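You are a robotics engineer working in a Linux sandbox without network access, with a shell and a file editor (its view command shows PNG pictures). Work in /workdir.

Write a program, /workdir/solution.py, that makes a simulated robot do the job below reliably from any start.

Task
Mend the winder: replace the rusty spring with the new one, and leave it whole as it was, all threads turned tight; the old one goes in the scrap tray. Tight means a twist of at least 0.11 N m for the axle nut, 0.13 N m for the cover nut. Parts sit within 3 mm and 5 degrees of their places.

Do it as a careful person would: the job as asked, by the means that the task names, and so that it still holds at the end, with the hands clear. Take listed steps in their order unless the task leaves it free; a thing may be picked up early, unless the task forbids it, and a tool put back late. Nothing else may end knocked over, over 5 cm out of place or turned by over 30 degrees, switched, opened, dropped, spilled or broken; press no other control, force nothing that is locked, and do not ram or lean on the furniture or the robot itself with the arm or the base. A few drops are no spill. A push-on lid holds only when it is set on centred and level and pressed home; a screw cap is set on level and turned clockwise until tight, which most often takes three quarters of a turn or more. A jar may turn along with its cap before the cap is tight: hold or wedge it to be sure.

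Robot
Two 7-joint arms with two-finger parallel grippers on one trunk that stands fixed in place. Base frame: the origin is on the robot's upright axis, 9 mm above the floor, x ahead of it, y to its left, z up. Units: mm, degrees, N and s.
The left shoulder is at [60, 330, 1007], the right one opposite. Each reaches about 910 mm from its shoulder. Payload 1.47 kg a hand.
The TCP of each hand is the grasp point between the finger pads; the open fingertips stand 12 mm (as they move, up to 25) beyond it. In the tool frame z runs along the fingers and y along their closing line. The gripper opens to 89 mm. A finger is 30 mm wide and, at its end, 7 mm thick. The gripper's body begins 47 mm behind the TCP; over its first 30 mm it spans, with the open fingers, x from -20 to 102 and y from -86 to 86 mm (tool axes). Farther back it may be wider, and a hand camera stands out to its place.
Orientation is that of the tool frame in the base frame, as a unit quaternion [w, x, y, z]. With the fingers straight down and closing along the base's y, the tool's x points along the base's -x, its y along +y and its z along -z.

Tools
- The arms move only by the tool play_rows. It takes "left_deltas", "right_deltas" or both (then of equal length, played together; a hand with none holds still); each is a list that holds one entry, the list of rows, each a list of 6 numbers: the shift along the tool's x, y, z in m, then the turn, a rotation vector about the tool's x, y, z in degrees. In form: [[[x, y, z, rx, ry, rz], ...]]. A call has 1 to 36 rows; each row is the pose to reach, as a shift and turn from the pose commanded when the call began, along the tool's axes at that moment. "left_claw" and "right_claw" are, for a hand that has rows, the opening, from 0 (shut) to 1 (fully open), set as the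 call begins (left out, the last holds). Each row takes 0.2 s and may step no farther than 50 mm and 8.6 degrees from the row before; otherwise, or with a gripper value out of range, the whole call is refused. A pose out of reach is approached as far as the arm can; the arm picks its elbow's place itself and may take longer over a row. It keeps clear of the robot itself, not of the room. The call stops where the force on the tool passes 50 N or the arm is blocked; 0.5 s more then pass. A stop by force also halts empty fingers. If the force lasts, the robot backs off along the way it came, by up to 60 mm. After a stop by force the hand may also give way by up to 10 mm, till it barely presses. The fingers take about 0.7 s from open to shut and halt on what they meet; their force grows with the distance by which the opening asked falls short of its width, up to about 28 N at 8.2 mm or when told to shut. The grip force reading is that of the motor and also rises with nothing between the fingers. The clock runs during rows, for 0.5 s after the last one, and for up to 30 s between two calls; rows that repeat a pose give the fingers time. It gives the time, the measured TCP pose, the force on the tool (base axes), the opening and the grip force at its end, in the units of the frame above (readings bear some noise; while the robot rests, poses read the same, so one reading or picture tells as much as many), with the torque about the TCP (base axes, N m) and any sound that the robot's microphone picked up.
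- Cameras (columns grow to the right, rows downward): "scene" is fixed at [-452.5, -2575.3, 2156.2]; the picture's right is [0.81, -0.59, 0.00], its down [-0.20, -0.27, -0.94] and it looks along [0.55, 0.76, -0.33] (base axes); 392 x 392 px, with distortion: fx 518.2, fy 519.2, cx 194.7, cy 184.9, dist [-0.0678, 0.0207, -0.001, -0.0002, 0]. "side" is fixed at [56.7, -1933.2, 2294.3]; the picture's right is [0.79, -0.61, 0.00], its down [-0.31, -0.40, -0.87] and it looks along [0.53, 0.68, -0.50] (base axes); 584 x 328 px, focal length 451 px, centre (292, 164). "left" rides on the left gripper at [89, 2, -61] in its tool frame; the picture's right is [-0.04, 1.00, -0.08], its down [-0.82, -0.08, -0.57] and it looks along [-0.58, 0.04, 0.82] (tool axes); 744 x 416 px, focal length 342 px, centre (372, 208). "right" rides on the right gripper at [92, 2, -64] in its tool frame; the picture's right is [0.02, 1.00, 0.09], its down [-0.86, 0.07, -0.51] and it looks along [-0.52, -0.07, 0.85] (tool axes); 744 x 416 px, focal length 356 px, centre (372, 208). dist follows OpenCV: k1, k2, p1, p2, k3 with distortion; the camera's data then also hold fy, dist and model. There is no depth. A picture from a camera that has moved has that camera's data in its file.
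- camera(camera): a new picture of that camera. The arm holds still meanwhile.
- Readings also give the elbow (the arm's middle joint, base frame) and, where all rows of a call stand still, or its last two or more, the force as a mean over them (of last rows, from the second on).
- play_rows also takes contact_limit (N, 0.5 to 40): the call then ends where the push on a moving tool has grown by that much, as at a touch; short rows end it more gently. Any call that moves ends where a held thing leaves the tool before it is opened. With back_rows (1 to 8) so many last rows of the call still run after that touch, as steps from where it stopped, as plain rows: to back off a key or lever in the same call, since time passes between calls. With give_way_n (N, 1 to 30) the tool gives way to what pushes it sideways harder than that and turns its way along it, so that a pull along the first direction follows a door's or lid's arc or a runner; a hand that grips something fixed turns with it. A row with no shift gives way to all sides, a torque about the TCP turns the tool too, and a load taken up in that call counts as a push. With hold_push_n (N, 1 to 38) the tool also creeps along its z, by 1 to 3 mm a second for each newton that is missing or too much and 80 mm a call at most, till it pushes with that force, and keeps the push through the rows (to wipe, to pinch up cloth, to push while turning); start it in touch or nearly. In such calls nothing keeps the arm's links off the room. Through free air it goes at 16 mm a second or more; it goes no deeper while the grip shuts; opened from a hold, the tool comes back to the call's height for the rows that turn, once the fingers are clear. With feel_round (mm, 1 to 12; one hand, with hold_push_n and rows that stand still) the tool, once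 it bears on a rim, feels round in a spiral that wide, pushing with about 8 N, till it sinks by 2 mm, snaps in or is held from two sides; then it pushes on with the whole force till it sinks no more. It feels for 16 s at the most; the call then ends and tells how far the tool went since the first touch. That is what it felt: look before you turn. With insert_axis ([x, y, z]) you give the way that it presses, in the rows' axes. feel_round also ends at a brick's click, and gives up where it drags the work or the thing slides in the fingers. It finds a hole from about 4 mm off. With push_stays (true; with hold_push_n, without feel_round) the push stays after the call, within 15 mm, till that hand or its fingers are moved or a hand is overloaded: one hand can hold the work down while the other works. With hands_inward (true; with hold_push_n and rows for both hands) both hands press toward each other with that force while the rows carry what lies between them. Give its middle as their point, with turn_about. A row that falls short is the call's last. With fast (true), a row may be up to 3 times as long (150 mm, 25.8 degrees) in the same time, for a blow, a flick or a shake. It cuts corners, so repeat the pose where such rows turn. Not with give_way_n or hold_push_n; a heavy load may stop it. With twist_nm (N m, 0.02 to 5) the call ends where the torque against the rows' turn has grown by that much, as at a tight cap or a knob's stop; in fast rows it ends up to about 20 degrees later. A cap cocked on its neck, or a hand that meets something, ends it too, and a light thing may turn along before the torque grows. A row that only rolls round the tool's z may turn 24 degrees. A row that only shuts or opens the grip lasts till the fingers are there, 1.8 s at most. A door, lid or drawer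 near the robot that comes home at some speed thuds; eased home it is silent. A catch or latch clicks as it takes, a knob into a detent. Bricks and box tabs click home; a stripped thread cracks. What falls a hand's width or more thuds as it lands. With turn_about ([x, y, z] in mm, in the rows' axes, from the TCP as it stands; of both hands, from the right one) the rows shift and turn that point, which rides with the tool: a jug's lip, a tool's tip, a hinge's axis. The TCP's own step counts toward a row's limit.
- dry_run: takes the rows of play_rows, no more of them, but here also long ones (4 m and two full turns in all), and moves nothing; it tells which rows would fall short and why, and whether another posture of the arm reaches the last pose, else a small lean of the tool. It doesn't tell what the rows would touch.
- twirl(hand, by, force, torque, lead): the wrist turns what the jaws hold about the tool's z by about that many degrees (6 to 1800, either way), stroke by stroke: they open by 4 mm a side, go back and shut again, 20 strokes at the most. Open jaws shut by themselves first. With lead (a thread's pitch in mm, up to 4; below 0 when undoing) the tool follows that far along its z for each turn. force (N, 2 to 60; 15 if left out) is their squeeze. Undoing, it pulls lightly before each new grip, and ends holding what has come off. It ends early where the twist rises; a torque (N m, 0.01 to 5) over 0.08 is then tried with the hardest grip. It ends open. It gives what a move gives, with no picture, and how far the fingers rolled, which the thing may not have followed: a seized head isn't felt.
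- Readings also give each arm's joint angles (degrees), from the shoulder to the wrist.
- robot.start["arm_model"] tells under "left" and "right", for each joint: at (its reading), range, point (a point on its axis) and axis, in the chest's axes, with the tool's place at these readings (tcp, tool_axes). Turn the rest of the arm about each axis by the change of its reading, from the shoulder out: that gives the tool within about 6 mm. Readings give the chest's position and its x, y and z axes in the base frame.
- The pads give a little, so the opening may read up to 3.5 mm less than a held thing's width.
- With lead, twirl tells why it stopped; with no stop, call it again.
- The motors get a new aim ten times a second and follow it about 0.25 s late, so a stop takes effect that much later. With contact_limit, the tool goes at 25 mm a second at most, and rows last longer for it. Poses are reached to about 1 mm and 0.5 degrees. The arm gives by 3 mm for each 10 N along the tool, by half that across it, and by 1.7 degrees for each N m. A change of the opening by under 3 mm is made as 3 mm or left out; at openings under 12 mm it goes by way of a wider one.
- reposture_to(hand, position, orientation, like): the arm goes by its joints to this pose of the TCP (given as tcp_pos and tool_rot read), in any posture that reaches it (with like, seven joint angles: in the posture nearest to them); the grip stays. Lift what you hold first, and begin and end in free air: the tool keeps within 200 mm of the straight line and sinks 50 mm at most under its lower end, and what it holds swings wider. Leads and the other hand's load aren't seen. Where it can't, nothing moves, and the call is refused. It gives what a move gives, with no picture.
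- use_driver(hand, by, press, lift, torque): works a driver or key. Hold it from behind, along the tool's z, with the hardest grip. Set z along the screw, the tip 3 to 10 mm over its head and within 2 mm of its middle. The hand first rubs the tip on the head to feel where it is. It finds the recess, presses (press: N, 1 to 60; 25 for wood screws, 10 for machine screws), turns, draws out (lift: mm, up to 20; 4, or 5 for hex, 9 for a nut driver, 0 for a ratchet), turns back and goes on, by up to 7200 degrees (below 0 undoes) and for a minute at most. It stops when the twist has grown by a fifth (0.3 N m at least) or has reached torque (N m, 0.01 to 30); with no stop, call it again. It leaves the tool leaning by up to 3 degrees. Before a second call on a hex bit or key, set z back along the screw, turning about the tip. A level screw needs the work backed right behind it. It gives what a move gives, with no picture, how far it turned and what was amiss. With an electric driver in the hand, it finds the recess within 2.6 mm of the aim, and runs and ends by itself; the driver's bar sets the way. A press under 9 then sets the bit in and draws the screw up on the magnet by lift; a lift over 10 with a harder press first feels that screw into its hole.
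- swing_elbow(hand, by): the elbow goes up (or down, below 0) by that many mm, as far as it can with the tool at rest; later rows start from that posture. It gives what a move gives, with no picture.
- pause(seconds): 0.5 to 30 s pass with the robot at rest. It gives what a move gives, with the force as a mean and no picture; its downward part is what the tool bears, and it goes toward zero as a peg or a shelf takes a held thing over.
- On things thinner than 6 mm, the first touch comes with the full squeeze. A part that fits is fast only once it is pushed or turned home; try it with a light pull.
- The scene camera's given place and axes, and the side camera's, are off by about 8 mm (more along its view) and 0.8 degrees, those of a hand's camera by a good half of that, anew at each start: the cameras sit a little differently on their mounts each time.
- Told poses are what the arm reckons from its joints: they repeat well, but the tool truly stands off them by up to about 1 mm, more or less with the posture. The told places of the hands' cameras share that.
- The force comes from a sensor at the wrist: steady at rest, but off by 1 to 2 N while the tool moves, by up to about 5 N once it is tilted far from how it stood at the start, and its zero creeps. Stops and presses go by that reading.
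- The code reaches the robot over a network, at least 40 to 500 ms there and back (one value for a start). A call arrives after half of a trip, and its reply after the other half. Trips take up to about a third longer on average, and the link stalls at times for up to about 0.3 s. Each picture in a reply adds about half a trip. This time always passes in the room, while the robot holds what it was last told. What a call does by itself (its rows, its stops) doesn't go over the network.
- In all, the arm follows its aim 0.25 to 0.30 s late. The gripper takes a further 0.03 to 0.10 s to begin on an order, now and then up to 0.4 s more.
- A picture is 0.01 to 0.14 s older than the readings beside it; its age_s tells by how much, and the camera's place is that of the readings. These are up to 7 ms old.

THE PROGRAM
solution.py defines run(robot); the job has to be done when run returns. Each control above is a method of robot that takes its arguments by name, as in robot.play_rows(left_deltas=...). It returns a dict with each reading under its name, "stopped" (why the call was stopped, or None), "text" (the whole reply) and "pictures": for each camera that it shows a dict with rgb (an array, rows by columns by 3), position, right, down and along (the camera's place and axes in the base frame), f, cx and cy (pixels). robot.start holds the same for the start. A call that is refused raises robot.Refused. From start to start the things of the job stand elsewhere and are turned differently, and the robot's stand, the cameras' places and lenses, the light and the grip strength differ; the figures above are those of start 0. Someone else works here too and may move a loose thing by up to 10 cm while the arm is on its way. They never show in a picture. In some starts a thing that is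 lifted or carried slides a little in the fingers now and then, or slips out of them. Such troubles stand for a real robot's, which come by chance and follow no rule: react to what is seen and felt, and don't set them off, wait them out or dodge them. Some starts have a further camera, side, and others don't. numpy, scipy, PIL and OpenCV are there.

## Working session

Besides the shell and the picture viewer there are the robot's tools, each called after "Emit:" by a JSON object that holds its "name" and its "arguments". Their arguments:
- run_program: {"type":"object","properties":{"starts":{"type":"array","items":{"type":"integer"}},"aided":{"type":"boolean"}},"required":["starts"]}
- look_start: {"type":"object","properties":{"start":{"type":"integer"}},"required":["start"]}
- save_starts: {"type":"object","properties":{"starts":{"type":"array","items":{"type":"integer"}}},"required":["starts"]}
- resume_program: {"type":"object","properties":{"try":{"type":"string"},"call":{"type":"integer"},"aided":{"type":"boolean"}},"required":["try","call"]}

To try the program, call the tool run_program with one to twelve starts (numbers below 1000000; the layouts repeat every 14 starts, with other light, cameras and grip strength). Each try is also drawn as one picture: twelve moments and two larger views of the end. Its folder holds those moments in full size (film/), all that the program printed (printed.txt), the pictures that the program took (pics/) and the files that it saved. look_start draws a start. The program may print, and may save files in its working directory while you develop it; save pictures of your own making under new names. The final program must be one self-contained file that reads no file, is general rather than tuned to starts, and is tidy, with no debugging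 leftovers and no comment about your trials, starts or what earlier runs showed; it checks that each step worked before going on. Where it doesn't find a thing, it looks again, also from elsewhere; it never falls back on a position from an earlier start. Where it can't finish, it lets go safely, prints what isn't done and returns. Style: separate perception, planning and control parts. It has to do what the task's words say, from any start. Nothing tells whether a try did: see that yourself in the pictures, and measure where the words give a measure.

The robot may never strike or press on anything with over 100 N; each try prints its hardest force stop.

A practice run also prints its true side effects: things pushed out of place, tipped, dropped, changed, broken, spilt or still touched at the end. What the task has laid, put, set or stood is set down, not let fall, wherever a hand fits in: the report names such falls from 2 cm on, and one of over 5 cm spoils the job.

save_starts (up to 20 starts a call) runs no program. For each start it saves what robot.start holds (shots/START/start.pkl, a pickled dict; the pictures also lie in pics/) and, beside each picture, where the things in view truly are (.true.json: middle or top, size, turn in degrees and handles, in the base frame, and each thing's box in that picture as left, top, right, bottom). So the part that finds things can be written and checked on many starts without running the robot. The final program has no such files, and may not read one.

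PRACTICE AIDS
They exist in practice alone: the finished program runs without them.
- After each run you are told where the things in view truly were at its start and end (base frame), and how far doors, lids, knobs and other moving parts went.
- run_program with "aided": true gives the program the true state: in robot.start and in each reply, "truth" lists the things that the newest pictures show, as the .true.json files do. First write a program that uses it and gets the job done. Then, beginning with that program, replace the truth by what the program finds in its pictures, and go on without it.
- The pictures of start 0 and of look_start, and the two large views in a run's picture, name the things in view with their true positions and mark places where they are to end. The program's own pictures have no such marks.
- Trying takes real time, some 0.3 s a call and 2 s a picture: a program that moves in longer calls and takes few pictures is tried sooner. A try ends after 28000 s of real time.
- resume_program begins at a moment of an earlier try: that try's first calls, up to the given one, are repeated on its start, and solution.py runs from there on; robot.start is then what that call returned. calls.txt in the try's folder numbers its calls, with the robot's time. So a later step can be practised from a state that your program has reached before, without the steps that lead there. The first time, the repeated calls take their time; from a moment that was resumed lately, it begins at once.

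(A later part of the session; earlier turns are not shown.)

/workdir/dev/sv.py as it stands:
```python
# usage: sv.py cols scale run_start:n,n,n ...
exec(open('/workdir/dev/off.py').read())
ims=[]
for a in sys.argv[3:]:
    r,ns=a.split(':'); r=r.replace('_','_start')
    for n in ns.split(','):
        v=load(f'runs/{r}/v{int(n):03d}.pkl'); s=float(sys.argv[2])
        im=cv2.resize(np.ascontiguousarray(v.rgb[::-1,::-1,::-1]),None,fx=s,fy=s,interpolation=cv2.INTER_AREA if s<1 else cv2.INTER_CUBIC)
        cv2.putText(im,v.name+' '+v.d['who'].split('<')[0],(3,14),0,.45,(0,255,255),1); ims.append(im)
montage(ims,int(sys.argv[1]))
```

```bash
cd /workdir && grep "PIC" runs/014_start4/log.txt | awk '$1>=208 && $1<=218 {print $1,$3}' | tr '\n' ' '; python dev/sv.py 2 1 014_6:55 014_11:48 014_17:23 014_9:26 014_4:26,27
```

```text
211 v024 214 v025 216 v026 218 v027 
```

View /workdir/view/a.png

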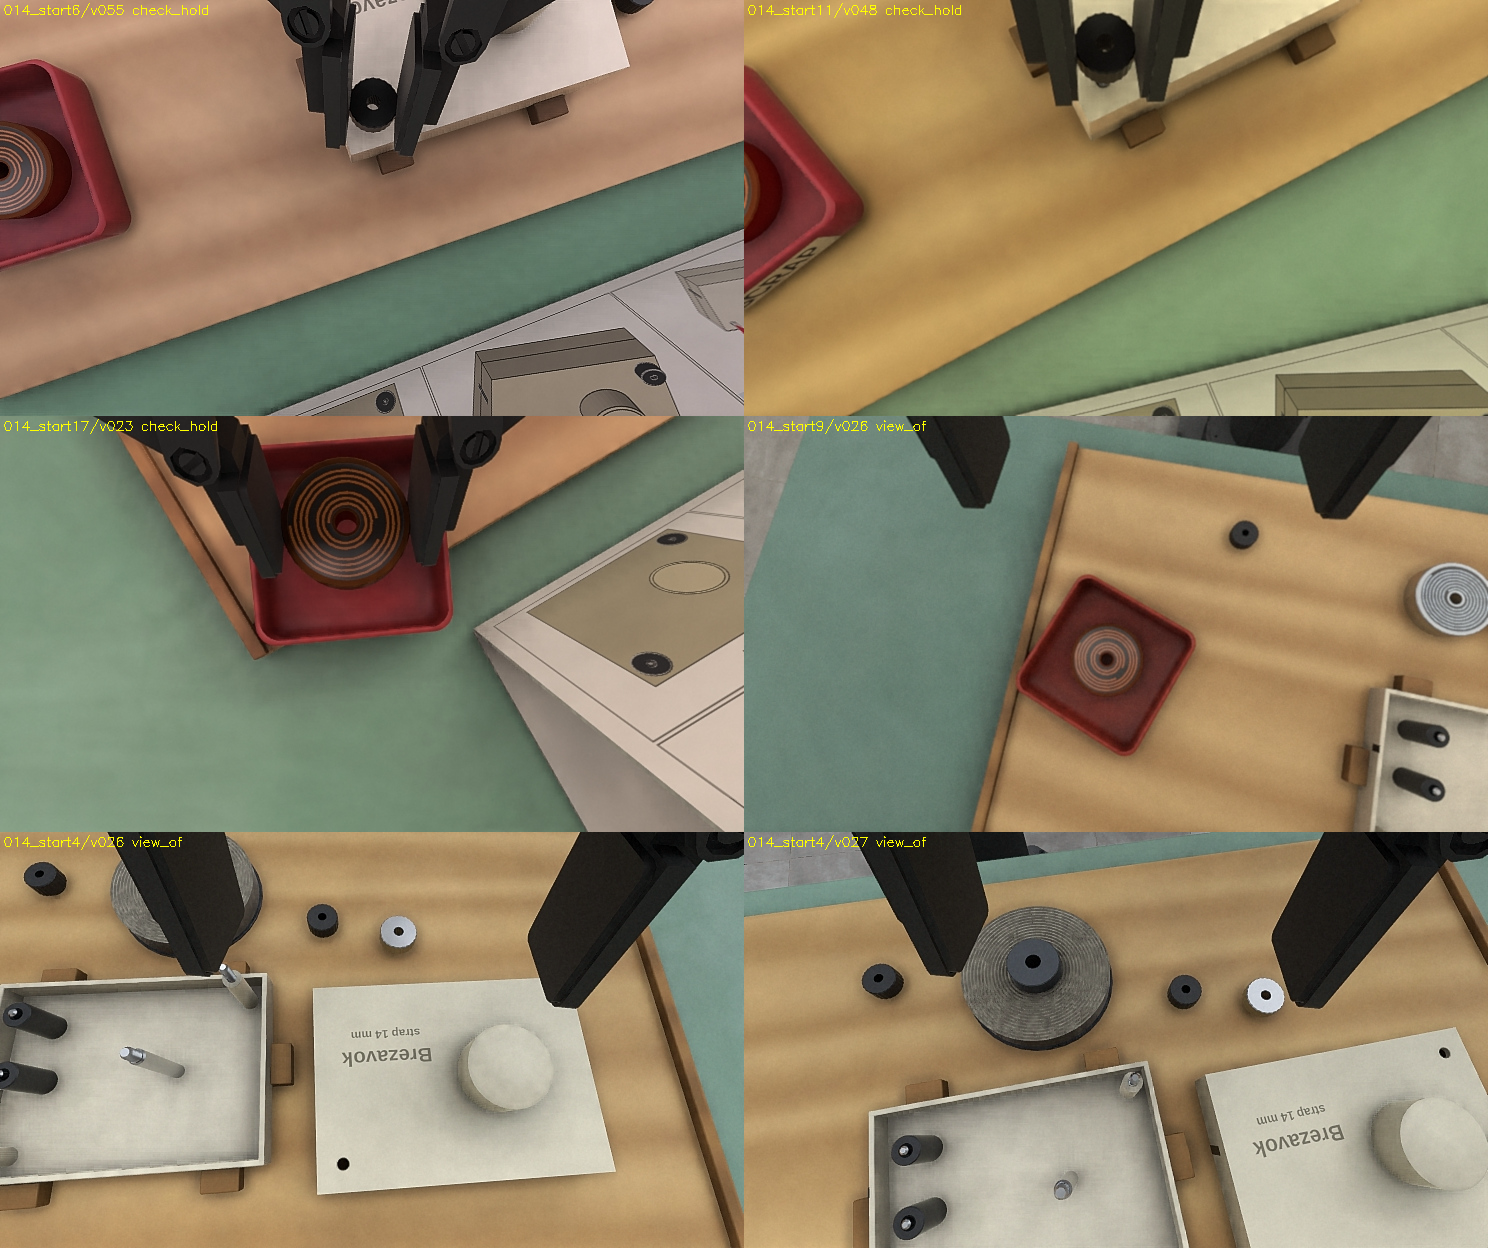

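```bash
cd /workdir && wc -l src/*.py && cat src/a_base.py src/b_shapes.py
```

```text
  111 src/a_base.py
  128 src/b_shapes.py
  162 src/c_view.py
  259 src/d_find.py
  179 src/e_plan.py
  139 src/f_arm.py
  568 src/g_job.py
 1546 total
"""Mend the winder: swap its rusty spring for the new one and scrap the old one.

The arm nearer to the winder takes it apart and builds it up again; the other arm
fetches and delivers what lies beyond the first one's reach. Units: mm, degrees, N, N m.
"""
import contextlib
import copy
import itertools
import math
from dataclasses import dataclass

import cv2
import numpy as np
from scipy.spatial.transform import Rotation

# ======================================================================================
# Geometry
# ======================================================================================

UP = np.array([0.0, 0.0, 1.0])


def rotation(vector):
    """The matrix of a rotation vector in degrees."""
    return cv2.Rodrigues(np.radians(np.asarray(vector, float)))[0]


def rotation_vector(matrix):
    return Rotation.from_matrix(matrix).as_rotvec(degrees=True)


def tipping(axis):
    """The shortest rotation that takes the vertical to an axis."""
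    return Rotation.from_quat([*np.cross(UP, axis), 1 + axis[2] + 1e-9]).as_matrix()


def heading(vector):
    return math.degrees(math.atan2(vector[1], vector[0]))


def wrapped(angle, period=360.0):
    return (angle + period / 2) % period - period / 2


def apart(a, b):
    """The level distance between points."""
    return np.linalg.norm(np.asarray(a)[..., :2] - np.asarray(b)[..., :2], axis=-1)


def beside(point, a, b):
    """The level distance of a point from the straight way between two others."""
    way = (b - a) * (1, 1, 0)
    return apart(point, a + way * np.clip((point - a) @ way / max(way @ way, 1e-6), 0, 1))


class Pose:
    """A frame, given by its origin p and its axes R."""

    def __init__(self, p=(0, 0, 0), R=None):
        self.p = np.array(p, float)
        self.R = np.eye(3) if R is None else R

    @staticmethod
    def level(p, yaw):
        return Pose(p, rotation(UP * yaw))

    def __matmul__(self, other):
        """Takes a pose or points out of this frame."""
        if isinstance(other, Pose):
            return Pose(self @ other.p, self.R @ other.R)
        return np.asarray(other, float) @ self.R.T + self.p

    def inverse(self):
        return Pose(-self.p @ self.R, self.R.T)

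    def shifted(self, by):
        return Pose(self.p + by, self.R)

    def raised(self, by):
        return self.shifted(UP * by)

    def at_height(self, z):
        return self.raised(z - self.p[2])

    def nudged(self, by):
        """Shifted by by[:3] and turned about its origin by by[3:]."""
        return Pose(self.p + by[:3], rotation(by[3:]) @ self.R)

    def toward(self, other):
        """The nudge that leads to another pose."""
        return np.r_[other.p - self.p, rotation_vector(other.R @ self.R.T)]

    def swung(self, angle, about):
        """Turned about the vertical through a point."""
        turn = rotation(UP * angle)
        return Pose(about + turn @ (self.p - about), turn @ self.R)

    @property
    def axis(self):
        return self.R[:, 2]

    @property
    def yaw(self):
        return heading(self.R[:, 0])

    @property
    def lean(self):
        """The angle between the frame's z and the vertical."""
        return math.degrees(math.acos(min(1.0, abs(self.R[2, 2]))))


# ======================================================================================
# Shapes of the things
# ======================================================================================
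# An outline lists points on a thing's edges, one to a row: place (3), tangent (3),
# outward direction (3), shade (1 where the thing is lighter than what lies beyond the
# edge, -1 darker, 0 either) and foot (1 where the edge shows only from its own side).


def outline_rows(points, tangents, outward, shade, foot):
    ones = np.ones((len(points), 1))
    return np.hstack([points, tangents * ones, outward * ones, shade * ones, foot * ones])


def line(a, b, outward, shade=0, spacing=4.0):
    a, b = np.array(a, float), np.array(b, float)
    length = np.linalg.norm(b - a)
    points = np.linspace(a, b, max(4, round(length / spacing)))
    return outline_rows(points, (b - a) / length, np.array(outward, float), shade, 0)


def ring(radius, z, shade=0, foot=0, centre=(0, 0)):
    angles = np.linspace(0, 2 * math.pi, round(14 + 2 * radius), endpoint=False)
    outward = np.stack([np.cos(angles), np.sin(angles), 0 * angles], axis=1)
    return outline_rows(outward * radius + [*centre, z], np.cross(UP, outward), outward, shade, foot)


def rectangle(a, b, z, shade=0, x=0.0, corner=3.0):
    return np.vstack([edge for s in (1, -1) for edge in (
        line((x + s * a, corner - b, z), (x + s * a, b - corner, z), (s, 0, 0), shade),
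        line((x + corner - a, s * b, z), (x + a - corner, s * b, z), (0, s, 0), shade))])


def drum(radius, foot, top, bore):
    return np.vstack([ring(radius, top), ring(radius, foot, foot=1), ring(bore, top, -1)])


def fingertip(gap):
    """How far the fingertips stand beyond the TCP at this opening."""
    return math.sqrt(55.0 ** 2 - (gap / 2 - 8.9) ** 2) - 29.55


def finger_boxes(gap, margin=0.0):
    """Boxes round the fingers and their knuckles in the tool frame, each as its three ranges."""
    tip, pad = fingertip(gap), gap / 2 - margin
    sizes = [(16.2 + margin, pad + 8 + 2 * margin, tip - 45, tip + margin), (19, pad + 32, tip - 75, tip - 36)]
    return [((-x, x), sorted((s * pad, s * y)), (z0, z1)) for x, y, z0, z1 in sizes for s in (1, -1)]


def finger_outline(gap):
    """The edges of the fingers as the hand's camera sees them, in the tool frame."""
    tip, edges = fingertip(gap) - 0.6, []
    for s in (1, -1):
        pad, back = s * gap / 2, s * (gap / 2 + 6.72)
        edges += [
            line((-14.3, pad, tip - 34), (-14.3, pad, tip - 4), (-1, 0, 0), -1, 2),
            line((-12, pad, tip - 0.5), (12, pad, tip - 0.5), (0, 0, 1), -1, 2),
            line((16.2, pad + 2 * s, tip - 1.75), (16.2, back - 1.2 * s, tip - 1.75), (0, 0, 1), -1, 0.6),
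            line((16.2, back, tip - 16), (16.2, back, tip - 4.5), (0, s, 0), -1, 1.5)]
    return np.vstack(edges)


@dataclass(frozen=True)
class Thread:
    pitch: float
    turns: float
    tight: float  # the least twist that counts as tight

    @property
    def length(self):
        return self.pitch * self.turns


@dataclass(frozen=True, eq=False)
class Kind:
    """A kind of part. Its frame lies in its foot, on the axis by which it is gripped."""
    name: str
    outline: np.ndarray
    height: float
    width: float  # where the fingers take it
    tips: float  # the height of the fingertips in that grip
    entry: float  # the height over its seat at which its pin goes in
    face: tuple  # inner radius, outer radius and height of the face that marks it
    tint: tuple  # the least and the most tint of that face
    thread: Thread = None

    @property
    def radius(self):
        return apart(self.outline, (0, 0)).max()

    def solid(self, pose, margin=1.5):
        """Points that span the part, with a margin."""
        rim = self.outline[:, :3] + margin * self.outline[:, 6:9]
        return pose @ np.vstack([rim + UP * margin, rim * [1, 1, 0] - UP * margin])


# The winder's frame lies on the board under the axle, with x along the housing.
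MIDDLE = 22.0
STUDS = ((-40.0, -41.0), (84.0, 41.0))
WINDER_HEIGHT = 59.0
HOUSING_RIM = np.vstack([rectangle(74.8, 53.8, 15.7, 1, MIDDLE, 5), rectangle(72.1, 51.1, 15.7, -1, MIDDLE, 5)])
HOUSING_BULK = np.vstack(  # rim, chocks, axle, studs and rollers
    [HOUSING_RIM, rectangle(87, 66, 10, x=MIDDLE, corner=20)]
    + [ring(radius, z, centre=centre)
       for centre, radius, top in (((0, 0), 4, 50), *[(stud, 5, 47) for stud in STUDS], ((72, -31), 7, 29), ((72, 1), 7, 29))
       for z in np.linspace(10, top, 4)])[:, :3]
COVER_TOP = np.vstack([rectangle(75, 54, 23, 1, MIDDLE), ring(21, 41.5), ring(21, 23, foot=1)])

COVER = Kind("cover", np.vstack([COVER_TOP] + [ring(3.15, 23, -1, centre=stud) for stud in STUDS]),
             height=43, width=42, tips=26, entry=11, face=(21, 21, 41.5), tint=((-0.32, 0.11, -0.1), (0.0, 0.6, 1.0)))
COVER_NUT = Kind("cover nut", drum(9.65, 3.5, 12, 2.65), height=12, width=19.5, tips=2, entry=8,
                 face=(2.65, 9.65, 12), tint=((-0.6, 0.0, -3.0), (0.1, 0.9, -0.6)), thread=Thread(0.8, 5.4, 0.13))
AXLE_NUT = Kind("axle nut", drum(11.5, 3, 11, 3.05), height=11, width=23, tips=2, entry=8,
                face=(3.05, 11.5, 11), tint=((-0.4, 0.15, -1.2), (-0.04, 0.9, 1.0)), thread=Thread(1.0, 6.0, 0.11))
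REEL = Kind("reel", np.vstack([drum(15.2, 15, 26, 4.3), ring(44, 15), ring(46, 0, foot=1)]),
            height=26, width=30, tips=17, entry=34,
            face=(15.2, 44, 15), tint=((-0.3, 0.08, -1.3), (0.0, 0.5, 0.1)))
NEW_SPRING = Kind("new spring", drum(25.6, 0, 11.8, 4.25), height=12, width=51, tips=2, entry=46,
                  face=(4.25, 25.6, 11.8), tint=((-0.4, 0.2, -0.9), (-0.1, 0.9, 0.5)))
RUSTY_SPRING = Kind("rusty spring", NEW_SPRING.outline, height=12, width=51, tips=2, entry=46,
                    face=NEW_SPRING.face, tint=((-0.06, -0.5, -1.8), (0.55, 0.35, -0.3)))

TRAY = np.vstack([ring(9, z, centre=(x, y))[:, :3] for x in (-38.5, 38.5) for y in (-38.5, 38.5) for z in (0, 23)])
TRAY_RIM = np.vstack([rectangle(46, 46, z) for z in (8, 16, 24)])[:, :3]
TRAY_REDNESS = 0.4
TRAY_FLOOR = 4.0
BOARD_THICKNESS = 15.0
```

```bash
cd /workdir && cat src/c_view.py src/d_find.py
```

```text
# ======================================================================================
# Perception
# ======================================================================================


def camera_pose(picture):
    axes = np.array([picture["right"], picture["down"], picture["along"]], float).T
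    return Pose(picture["position"], Rotation.from_matrix(axes).as_matrix())


class View:
    """A picture of a hand's camera, with the tool's pose and opening at that moment."""

    def __init__(self, picture, tool, gap, mount):
        self.image = cv2.GaussianBlur(np.sqrt(picture["rgb"].astype(np.float32) * 255), (0, 0), 0.6)
        self.focal = float(picture["f"])
        self.centre = np.array([picture["cx"], picture["cy"]]) - 0.5
        self.told, self.tool, self.gap = camera_pose(picture), tool, gap
        self.camera = self.told @ Pose().nudged(mount)
        self.clear = np.zeros(self.image.shape[:2], np.uint8)
        self.clear[3:-3, 3:-3] = 1

    def remounted(self, mount):
        """This view, had the camera sat off its told place by so much."""
        other = copy.copy(self)
        other.camera = self.told @ Pose().nudged(mount)
        return other

    def without(self, *solids):
        """This view with convex solids, each given by its corners, masked out."""
        other = copy.copy(self)
        other.clear = self.clear.copy()
        for corners in solids:
            pixels = np.clip(self.project(corners), -5000, 5000).astype(np.int32)
            cv2.fillConvexPoly(other.clear, cv2.convexHull(pixels), 0)
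        return other

    def without_fingers(self, margin=0.8):
        return self.without(*[self.tool @ list(itertools.product(*box)) for box in finger_boxes(self.gap, margin)])

    def project(self, points):
        local = (points - self.camera.p) @ self.camera.R
        return local[..., :2] / np.maximum(local[..., 2:], 1.0) * self.focal + self.centre

    def on_level(self, pixel, z):
        """Where the ray of a pixel meets the height z."""
        ray = self.camera.R @ [*((pixel - self.centre) / self.focal), 1.0]
        return self.camera.p + ray * (z - self.camera.p[2]) / ray[2]

    def shows(self, pixels):
        height, width = self.clear.shape
        index = np.clip(np.round(pixels), 0, [width - 1, height - 1]).astype(int)
        return self.clear[index[..., 1], index[..., 0]] > 0

    def colours(self, pixels):
        """The picture at a grid of pixels."""
        return cv2.remap(self.image, pixels.astype(np.float32), None, cv2.INTER_LINEAR,
                         borderMode=cv2.BORDER_REPLICATE)


class EdgeMatch:
    """The edges of a picture that lie within reach (pixels) of a placed outline."""

    def __init__(self, view, outline, pose, reach):
        points, outward = pose @ outline[:, :3], outline[:, 6:9] @ pose.R.T
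        sight = view.camera.p - points
        facing = (outline[:, 10] == 0) | ((sight * outward).sum(1) > 0.2 * np.linalg.norm(sight, axis=1))
        pixels = view.project(points)
        along = view.project(points + 0.2 * outline[:, 3:6] @ pose.R.T) - pixels
        along /= np.linalg.norm(along, axis=1, keepdims=True) + 1e-9
        across = along[:, ::-1] * [1, -1]
        across *= np.sign(((view.project(points + 0.2 * outward) - pixels) * across).sum(1))[:, None]

        steps = np.arange(-reach - 1, reach + 1.25, 0.5)
        scan = pixels[:, None] + steps[None, :, None] * across[:, None]
        profile = sum(view.colours(scan + k * along[:, None]) for k in (-1, 0, 1)) / 3
        drop = profile[:, :-2] - profile[:, 2:]
        strength = np.linalg.norm(drop, axis=2)
        before, middle, after = strength[:, :-2], strength[:, 1:-1], strength[:, 2:]
        steps = steps[2:-2]
        peaks = (middle >= before) & (middle > after) & (middle > 4) & (drop[:, 1:-1, 2] * outline[:, 9:10] >= 0)
        merit = peaks * np.tanh(middle / 25) * np.exp(-0.7 * (steps / reach) ** 2)
        best = np.arange(len(points)), merit.argmax(1)
        bend = np.minimum(before[best] - 2 * middle[best] + after[best], -1e-6)
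        offsets = steps[best[1]] + 0.25 * np.clip((before[best] - after[best]) / bend, -1, 1)

        self.expected = facing
        self.visible = facing & view.shows(pixels)
        self.found = self.visible & peaks[best]
        self.edges, self.across = pixels + offsets[:, None] * across, across

    def misfit(self, view, outline, pose):
        """The distances in pixels from the placed outline to the edges found."""
        return ((view.project(pose @ outline[:, :3]) - self.edges) * self.across).sum(1)[self.found]


def fit_edges(scene, spread, reaches):
    """Finds the x for which the (view, outline, pose) of scene(x) lie on edges.

    spread is how far from zero each figure of x is likely to be. Returns x, the share
    of the visible outline that lies on edges, and the share of it that is visible.
    """
    spread = np.asarray(spread, float)
    free = np.flatnonzero(spread)
    x = np.zeros(len(spread))

    def misfit(at):
        return np.concatenate([match.misfit(*sight) for match, sight in zip(matches, scene(at))])

    for reach in reaches:
        matches = [EdgeMatch(*sight, reach) for sight in scene(x)]
        errors, noise = misfit(x), max(0.4, reach / 5)
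        slopes = np.stack([(misfit(x + 0.01 * unit) - errors) / 0.01 for unit in np.eye(len(x))[free]], axis=1)
        step = np.zeros(len(free))
        for widen in (3, 2, 1, 1):
            weights = 1 / ((widen * noise) ** 2 + (errors + slopes @ step) ** 2)
            step = -np.linalg.solve(slopes.T * weights @ slopes + np.diag(spread[free] ** -2),
                                    slopes.T @ (weights * errors) + x[free] / spread[free] ** 2)
        x[free] += step
    visible = sum(match.visible.sum() for match in matches)
    expected = sum(match.expected.sum() for match in matches)
    return x, (abs(misfit(x)) < 0.9).sum() / max(visible, 1), visible / expected


@dataclass
class Sighting:
    pose: Pose
    support: float  # share of the visible outline that lies on edges
    visible: float  # share of the outline that is visible


def fit_pose(views, outline, guess, spread, reaches=(6, 4, 2.5, 2)):
    """The pose near a guess at which an outline matches the views."""
    x, support, visible = fit_edges(lambda by: [(view, outline, guess.nudged(by)) for view in views],
                                    spread, reaches)
    return Sighting(guess.nudged(x), support, visible)


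def fit_silhouette(view, mask, corners, guess):
    """The level pose near a guess at which a convex solid best covers its patch of a mask."""

    def drawn(points):
        canvas = np.zeros_like(view.clear)
        return cv2.fillConvexPoly(canvas, cv2.convexHull(np.round(8 * points).astype(np.int32)), 1, shift=3)

    def overlap(pose):
        shape = drawn(view.project(pose @ corners)) & view.clear
        return np.count_nonzero(shape & patch) / max(1, np.count_nonzero(shape | patch))

    labels = cv2.connectedComponents(cv2.morphologyEx(mask.astype(np.uint8), cv2.MORPH_OPEN, np.ones((5, 5))))[1]
    under = labels[drawn(view.project(guess @ corners)) > 0]
    patch = drawn(np.argwhere(labels == np.bincount(under[under > 0], minlength=1).argmax())[:, ::-1]) & view.clear
    pose, best = guess, overlap(guess)
    for step in (8, 8, 4, 4, 2, 2, 1, 1, 0.5):
        for x, y, turn in step * np.vstack([np.eye(3), -np.eye(3)]):
            other = pose @ Pose.level((x, y, 0), turn)
            best, pose = max((best, pose), (overlap(other), other), key=lambda pair: pair[0])
    pixels = view.project(pose @ corners)
    visible = np.count_nonzero(drawn(pixels) & view.clear) / cv2.contourArea(cv2.convexHull(pixels.astype(np.float32)))
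    return Sighting(pose, best, visible)


MOUNT_SPREAD = (3, 3, 5, 0.3, 0.3, 0.3)


def mount_from_fingers(view):
    """How far the camera sits off its told place, by the look of the open fingers."""
    outline = finger_outline(view.gap)
    for start in sorted(itertools.product((0, -5, 5), (0, -5, 5), (0, -8, 8)), key=np.linalg.norm):
        start = np.array([*start, 0, 0, 0], float)
        x, support, visible = fit_edges(lambda by: [(view.remounted(start + by), outline, view.tool)],
                                        MOUNT_SPREAD, (20, 12, 8, 5, 3, 2))
        if support > 0.85 and visible > 0.5:
            return start + x
    return None


def mount_from_cover(views, mount, cover):
    """Refines the camera's place and the cover's together, over views from several sides."""
    masked = [view.without_fingers() for view in views]

    def scene(by):
        fingers = [(view.remounted(mount + by[:6]), finger_outline(view.gap), view.tool) for view in views]
        return fingers + [(view.remounted(mount + by[:6]), COVER_TOP, cover.nudged(by[6:])) for view in masked]

    x, support, _ = fit_edges(scene, (1, 1, 1, 0.3, 0.3, 0.3, 3, 3, 3, 0, 0, 2), (5, 3, 2, 2))
    return mount + x[:6], Sighting(cover.nudged(x[6:]), support, 1.0)


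def tints(colours):
    """Redness, blueness and lightness, as logarithms."""
    red, green, blue = np.moveaxis(2 * np.log(np.maximum(colours, 20)), -1, 0)
    return np.stack([red - green, blue - green, green], axis=-1)


def board_tint(view):
    """The tint of the wooden board in this view: that of its most orange large part."""
    seen = tints(view.image[::4, ::4]).reshape(-1, 3)
    warm = seen[(seen[:, 0] > 0) & (seen[:, 0] < 0.5) & (seen[:, 1] < -0.1) & (seen[:, 2] > 9.6)]
    if len(warm) < 100:
        return np.median(seen, axis=0)
    depth = warm[:, 0] - warm[:, 1]
    return np.median(warm[depth > np.percentile(depth, 90) - 0.2], axis=0)


class TopView:
    """A view redrawn as from straight above, true to scale at the height of its centre.

    Its tints are taken against the board's, which undoes the camera's colour cast.
    """

    def __init__(self, view, centre, span, cell):
        steps = np.arange(-round(span / cell), round(span / cell) + 1) * cell
        x, y = np.meshgrid(steps, steps)
        self.points = np.stack([x, y, 0 * x], axis=-1) + centre
        self.cell = cell
        pixels = view.project(self.points)
        self.seen = view.shows(pixels)
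        self.colours = view.colours(pixels)
        self.tints = tints(self.colours) - board_tint(view)

    def boxes(self, mask, least_area):
        """The middle, length, width and heading of the box round each patch of a mask."""
        mask = cv2.morphologyEx((mask & self.seen).astype(np.uint8), cv2.MORPH_OPEN, np.ones((3, 3), np.uint8))
        for contour in cv2.findContours(mask, cv2.RETR_EXTERNAL, cv2.CHAIN_APPROX_SIMPLE)[0]:
            if cv2.contourArea(contour) * self.cell ** 2 > least_area:
                (x, y), (a, b), angle = cv2.minAreaRect(contour)
                middle = self.points[0, 0] + np.array([x, y, 0]) * self.cell
                yield middle, max(a, b) * self.cell, min(a, b) * self.cell, angle + (0 if a > b else 90)


def best_of(sightings, support, visible):
    good = [one for one in sightings if one.support > support and one.visible > visible]
    return max(good, key=lambda one: one.support).pose if good else None


def spot_cover(view):
    """The pose of the cover, wherever it lies in the view; its size gives its height."""
    depth = 250.0
    top = TopView(view, view.on_level(view.centre, view.camera.p[2] - depth), 420, 1.5)
    red, blue, light = np.moveaxis(top.tints, -1, 0)
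    sightings = []
    for least_light in (0.15, 0.0):
        for middle, length, width, yaw in top.boxes((red > -0.32) & (blue > 0.11) & (light > least_light), 2500):
            if 1.15 < length / width < 1.65:
                middle = view.camera.p + (middle - view.camera.p) * 258 / (length + width)
                for turn in (0, 180):
                    guess = Pose.level(middle, yaw + turn) @ Pose((-MIDDLE, 0, -23))
                    sightings.append(fit_pose([view], COVER_TOP, guess, (8, 8, 15, 0, 0, 4), (14, 9, 6, 4, 2.5, 2)))
    return best_of(sightings, 0.7, 0.7)


def spot_tray(view, level):
    """The pose of the red tray, which stands on the board, at the height level, or beside it."""
    view = view.without_fingers()
    red = (tints(view.image)[..., 0] - board_tint(view)[0] > TRAY_REDNESS) & (view.clear > 0)
    top = TopView(view, view.on_level(view.centre, level + 20), 380, 1.5)
    boxes = [box for box in top.boxes(top.tints[..., 0] > TRAY_REDNESS, 2500) if box[1] < 150]
    for z, visible in ((level, 0.3), (level - BOARD_THICKNESS, 0.8)):
        pose = best_of([fit_silhouette(view, red, TRAY, Pose.level((*middle[:2], z), yaw + turn))
                        for middle, _, _, yaw in boxes for turn in (0, -30, 30)], 0.9, visible)
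        if pose is not None:
            return pose
    return None


def round_marks(view, kind, near, span, others=(), slack=0.0):
    """Where the round face of a part that stands within span of near seems to be, as (score, point).

    slack is the share by which the face may look larger, smaller or oval.
    """
    inner, outer, height = kind.face
    cell = 0.6 if span < 80 else 1.0
    top = TopView(view, near + UP * height, span + outer + 2, cell)
    dx, dy = (cv2.Sobel(top.colours, cv2.CV_32F, *order) / (8 * cell) for order in ((1, 0), (0, 1)))
    xx, yy, xy = (dx * dx).sum(2), (dy * dy).sum(2), (dx * dy).sum(2)
    weight = top.seen / (xx + yy + 30)

    steps = np.arange(-round(1.2 * outer / cell), round(1.2 * outer / cell) + 1) * cell
    x, y = np.meshgrid(steps, steps)
    radius, angle = np.hypot(x, y), np.arctan2(y, x)
    rims = sum(np.exp(-((radius - edge) / (0.7 + slack * edge)) ** 2) / math.sqrt(edge) for edge in (inner, outer))
    rims /= rims.sum()
    roundness = (cv2.filter2D((xx - yy) * weight, -1, rims * np.cos(2 * angle))
                 + cv2.filter2D(2 * xy * weight, -1, rims * np.sin(2 * angle)))
    face = (radius > min(inner + 1, outer / 2)) & (radius < outer - 1)
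    share = cv2.filter2D(top.seen.astype(np.float32), -1, face / face.sum())
    tint = cv2.filter2D(top.tints * top.seen[..., None], -1, face / face.sum()) / (share[..., None] + 1e-3)
    roundness *= ((tint > kind.tint[0]) & (tint < kind.tint[1])).all(2) & (apart(top.points, near) <= span)
    for other in others:
        roundness *= apart(top.points, view.on_level(view.project(other + UP * height), near[2] + height)) > outer

    marks = []
    while len(marks) < 5 and roundness.max() > 0.2 - 2 * slack:
        marks.append((roundness.max(), top.points[np.unravel_index(roundness.argmax(), roundness.shape)]))
        roundness *= apart(top.points, marks[-1][1]) > 2.5 + 5 * slack * outer
    return marks


def spot(view, kind, near, span, others=()):
    """The pose of a part that stands upright at about the height of near and within span of it, or None."""
    view = view.without_fingers()
    if kind is COVER:
        pose = spot_cover(view)
        return pose if pose is not None and np.linalg.norm(pose.p - near) <= span else None
    spread = (2, 2, 0 if kind.thread else 4, 0, 0, 0)  # a nut is too small for its size to tell its height
    return best_of([fit_pose([view], kind.outline, Pose(point - UP * kind.face[2]), spread, (4, 3, 2, 2))
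                    for _, point in round_marks(view, kind, near, span, others)], 0.65, 0.6)


def measure(view, kind, guess):
    """The exact pose of a part whose height is known and whose place is nearly, or None."""
    view = view.without_fingers()
    if kind is COVER or guess.lean > 1:
        tip = 3 if guess.lean > 1 else 0
        spread = (3, 3, 1, tip, tip, 2 if kind is COVER else 0)
        return best_of([fit_pose([view], kind.outline, guess, spread, (9, 6, 4, 2.5, 2))], 0.55, 0.4)
    pose = spot(view, kind, guess.p, 10)
    if pose is None:
        return None
    face = UP * kind.face[2]
    start = Pose(view.on_level(view.project(pose.p + face), guess.p[2] + face[2]) - face)
    return fit_pose([view], kind.outline, start, (1, 1, 0, 0, 0, 0), (3, 2, 2)).pose


def triangulate(views, points):
    """Where the rays of the views through their points meet, and by how much they miss that place."""
    rays = [point - view.camera.p for view, point in zip(views, points)]
    across = [np.eye(3) - np.outer(ray, ray) / (ray @ ray) for ray in rays]
    meeting = np.linalg.lstsq(sum(across), sum(a @ view.camera.p for a, view in zip(across, views)), rcond=None)[0]
    return meeting, np.linalg.norm(across[0] @ (meeting - views[0].camera.p))


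def search(views, kind, near, others=()):
    """The pose of a part that two views show somewhere round near, at any height and maybe askew, or None."""
    views = [view.without_fingers() for view in views]
    marks = [[mark for z in (0, 20, 42) for mark in round_marks(view, kind, near.p + UP * z, 190, others, 0.05)]
             for view in views]
    faces = []
    for pair in sorted(itertools.product(*marks), key=lambda pair: -pair[0][0] - pair[1][0]):
        face, miss = triangulate(views, [point for _, point in pair])
        if miss < 2 and -10 < face[2] - near.p[2] < 95 and all(np.linalg.norm(face - f) > 5 for f in faces):
            faces.append(face)

    def fits(tilts, turns, tip):
        spread = (3, 3, 6, tip, tip, 10 if kind is COVER else 0)
        reaches = (4, 3, 2, 2) if kind.thread else (12, 8, 6, 4, 2.5, 2)
        guesses = [Pose(face, rotation(tilt) @ rotation(UP * (near.yaw + turn)))
                   for face in faces[:4] for tilt in tilts for turn in turns]
        return [fit_pose(views, about_face, guess, spread, reaches) for guess in guesses]

    about_face = kind.outline - kind.face[2] * np.eye(11)[2]
    turns = (0, -15, 15, -30, 30) if kind is COVER else (0,)
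    tilts = [rotation(UP * bearing) @ (tilt, 0, 0) for tilt in (14, 34) for bearing in range(tilt, 360, 60)]
    upright = fits([np.zeros(3)], turns, 0)
    askew = [] if best_of(upright, 0.88, 0.6) else fits(tilts, turns, 12)
    for sighting in askew:
        sighting.support -= 0.05
    pose = best_of(upright + askew, 0.62, 0.6)
    if pose is None and kind is COVER:
        return spot_cover(views[-1])
    return pose and pose @ Pose(-UP * kind.face[2])


def measure_rise(view, kind, seat):
    """How high over its seat a part stands on its pin, or None. The view has to be a slanting one."""
    view = view.without_fingers()
    pose = best_of([fit_pose([view], kind.outline, seat.raised(z), (0.15, 0.15, 3, 0, 0, 0), (3, 2, 2))
                    for z in (0, 3, 6, 10)], 0.5, 0.5)
    return None if pose is None else pose.p[2] - seat.p[2]


def measure_held(view, kind, expected):
    """The pose of the part between the fingers, where it may have slid or tipped, or None."""
    view = view.without_fingers()
    spread = (1.5, 1.5, 1.5, 2, 2, 2 if kind is COVER else 0)
    sighting = fit_pose([view], kind.outline, expected, spread, (5, 3, 2, 2))
    if sighting.support > 0.9:
        return sighting.pose
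    sightings = [sighting]
    ahead = np.cross(UP, view.tool.R[:, 1])
    for slide, sink, tip in itertools.product((0, -3, 3), (0, 3, 6, -3), (0, -9, 9)):
        guess = expected.nudged(np.r_[ahead * slide - UP * sink, view.tool.R[:, 1] * tip])
        sightings.append(fit_pose([view], kind.outline, guess, np.multiply(spread, 2), (7, 5, 3, 2, 2)))
    return best_of(sightings, 0.6, 0.3)


def measure_winder(view, winder, closed):
    """The winder's pose by its cover or by the rim of its open housing, or None."""
    view = view.without_fingers()
    outline, lift = (COVER_TOP, 16) if closed else (HOUSING_RIM, 0)

    def fit(x, y):
        return fit_pose([view], outline, winder.shifted((x, y, lift)), (2, 2, 0.3, 0, 0, 1.5))

    pose = (best_of([fit(0, 0)], 0.6, 0.15)
            or best_of([fit(*shift) for shift in itertools.product(range(-16, 17, 4), repeat=2)], 0.7, 0.4))
    return pose and pose.raised(-lift)


class BoardMap:
    """Where the board round the winder was bare when it was last seen."""
    CELL, SPAN = 3.0, 420

    def __init__(self, view, centre):
        self.centre = centre
        self.points = TopView(view, centre, self.SPAN, self.CELL).points
        self.bare = np.zeros(self.points.shape[:2], bool)
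        self.update(view)

    def update(self, view):
        top = TopView(view.without_fingers(3), self.centre, self.SPAN, self.CELL)
        red, blue, light = np.moveaxis(top.tints, -1, 0)
        wood = ((abs(red) < 0.1) & (abs(blue) < 0.13) & (light > -0.45)).astype(np.uint8)
        steep = top.seen & (apart(self.points, view.camera.p) < 1.2 * (view.camera.p[2] - self.centre[2]))
        self.bare[steep] = cv2.medianBlur(wood, 3)[steep] > 0

    def mark(self, point, radius, bare):
        self.bare[apart(self.points, point) < radius] = bare
```

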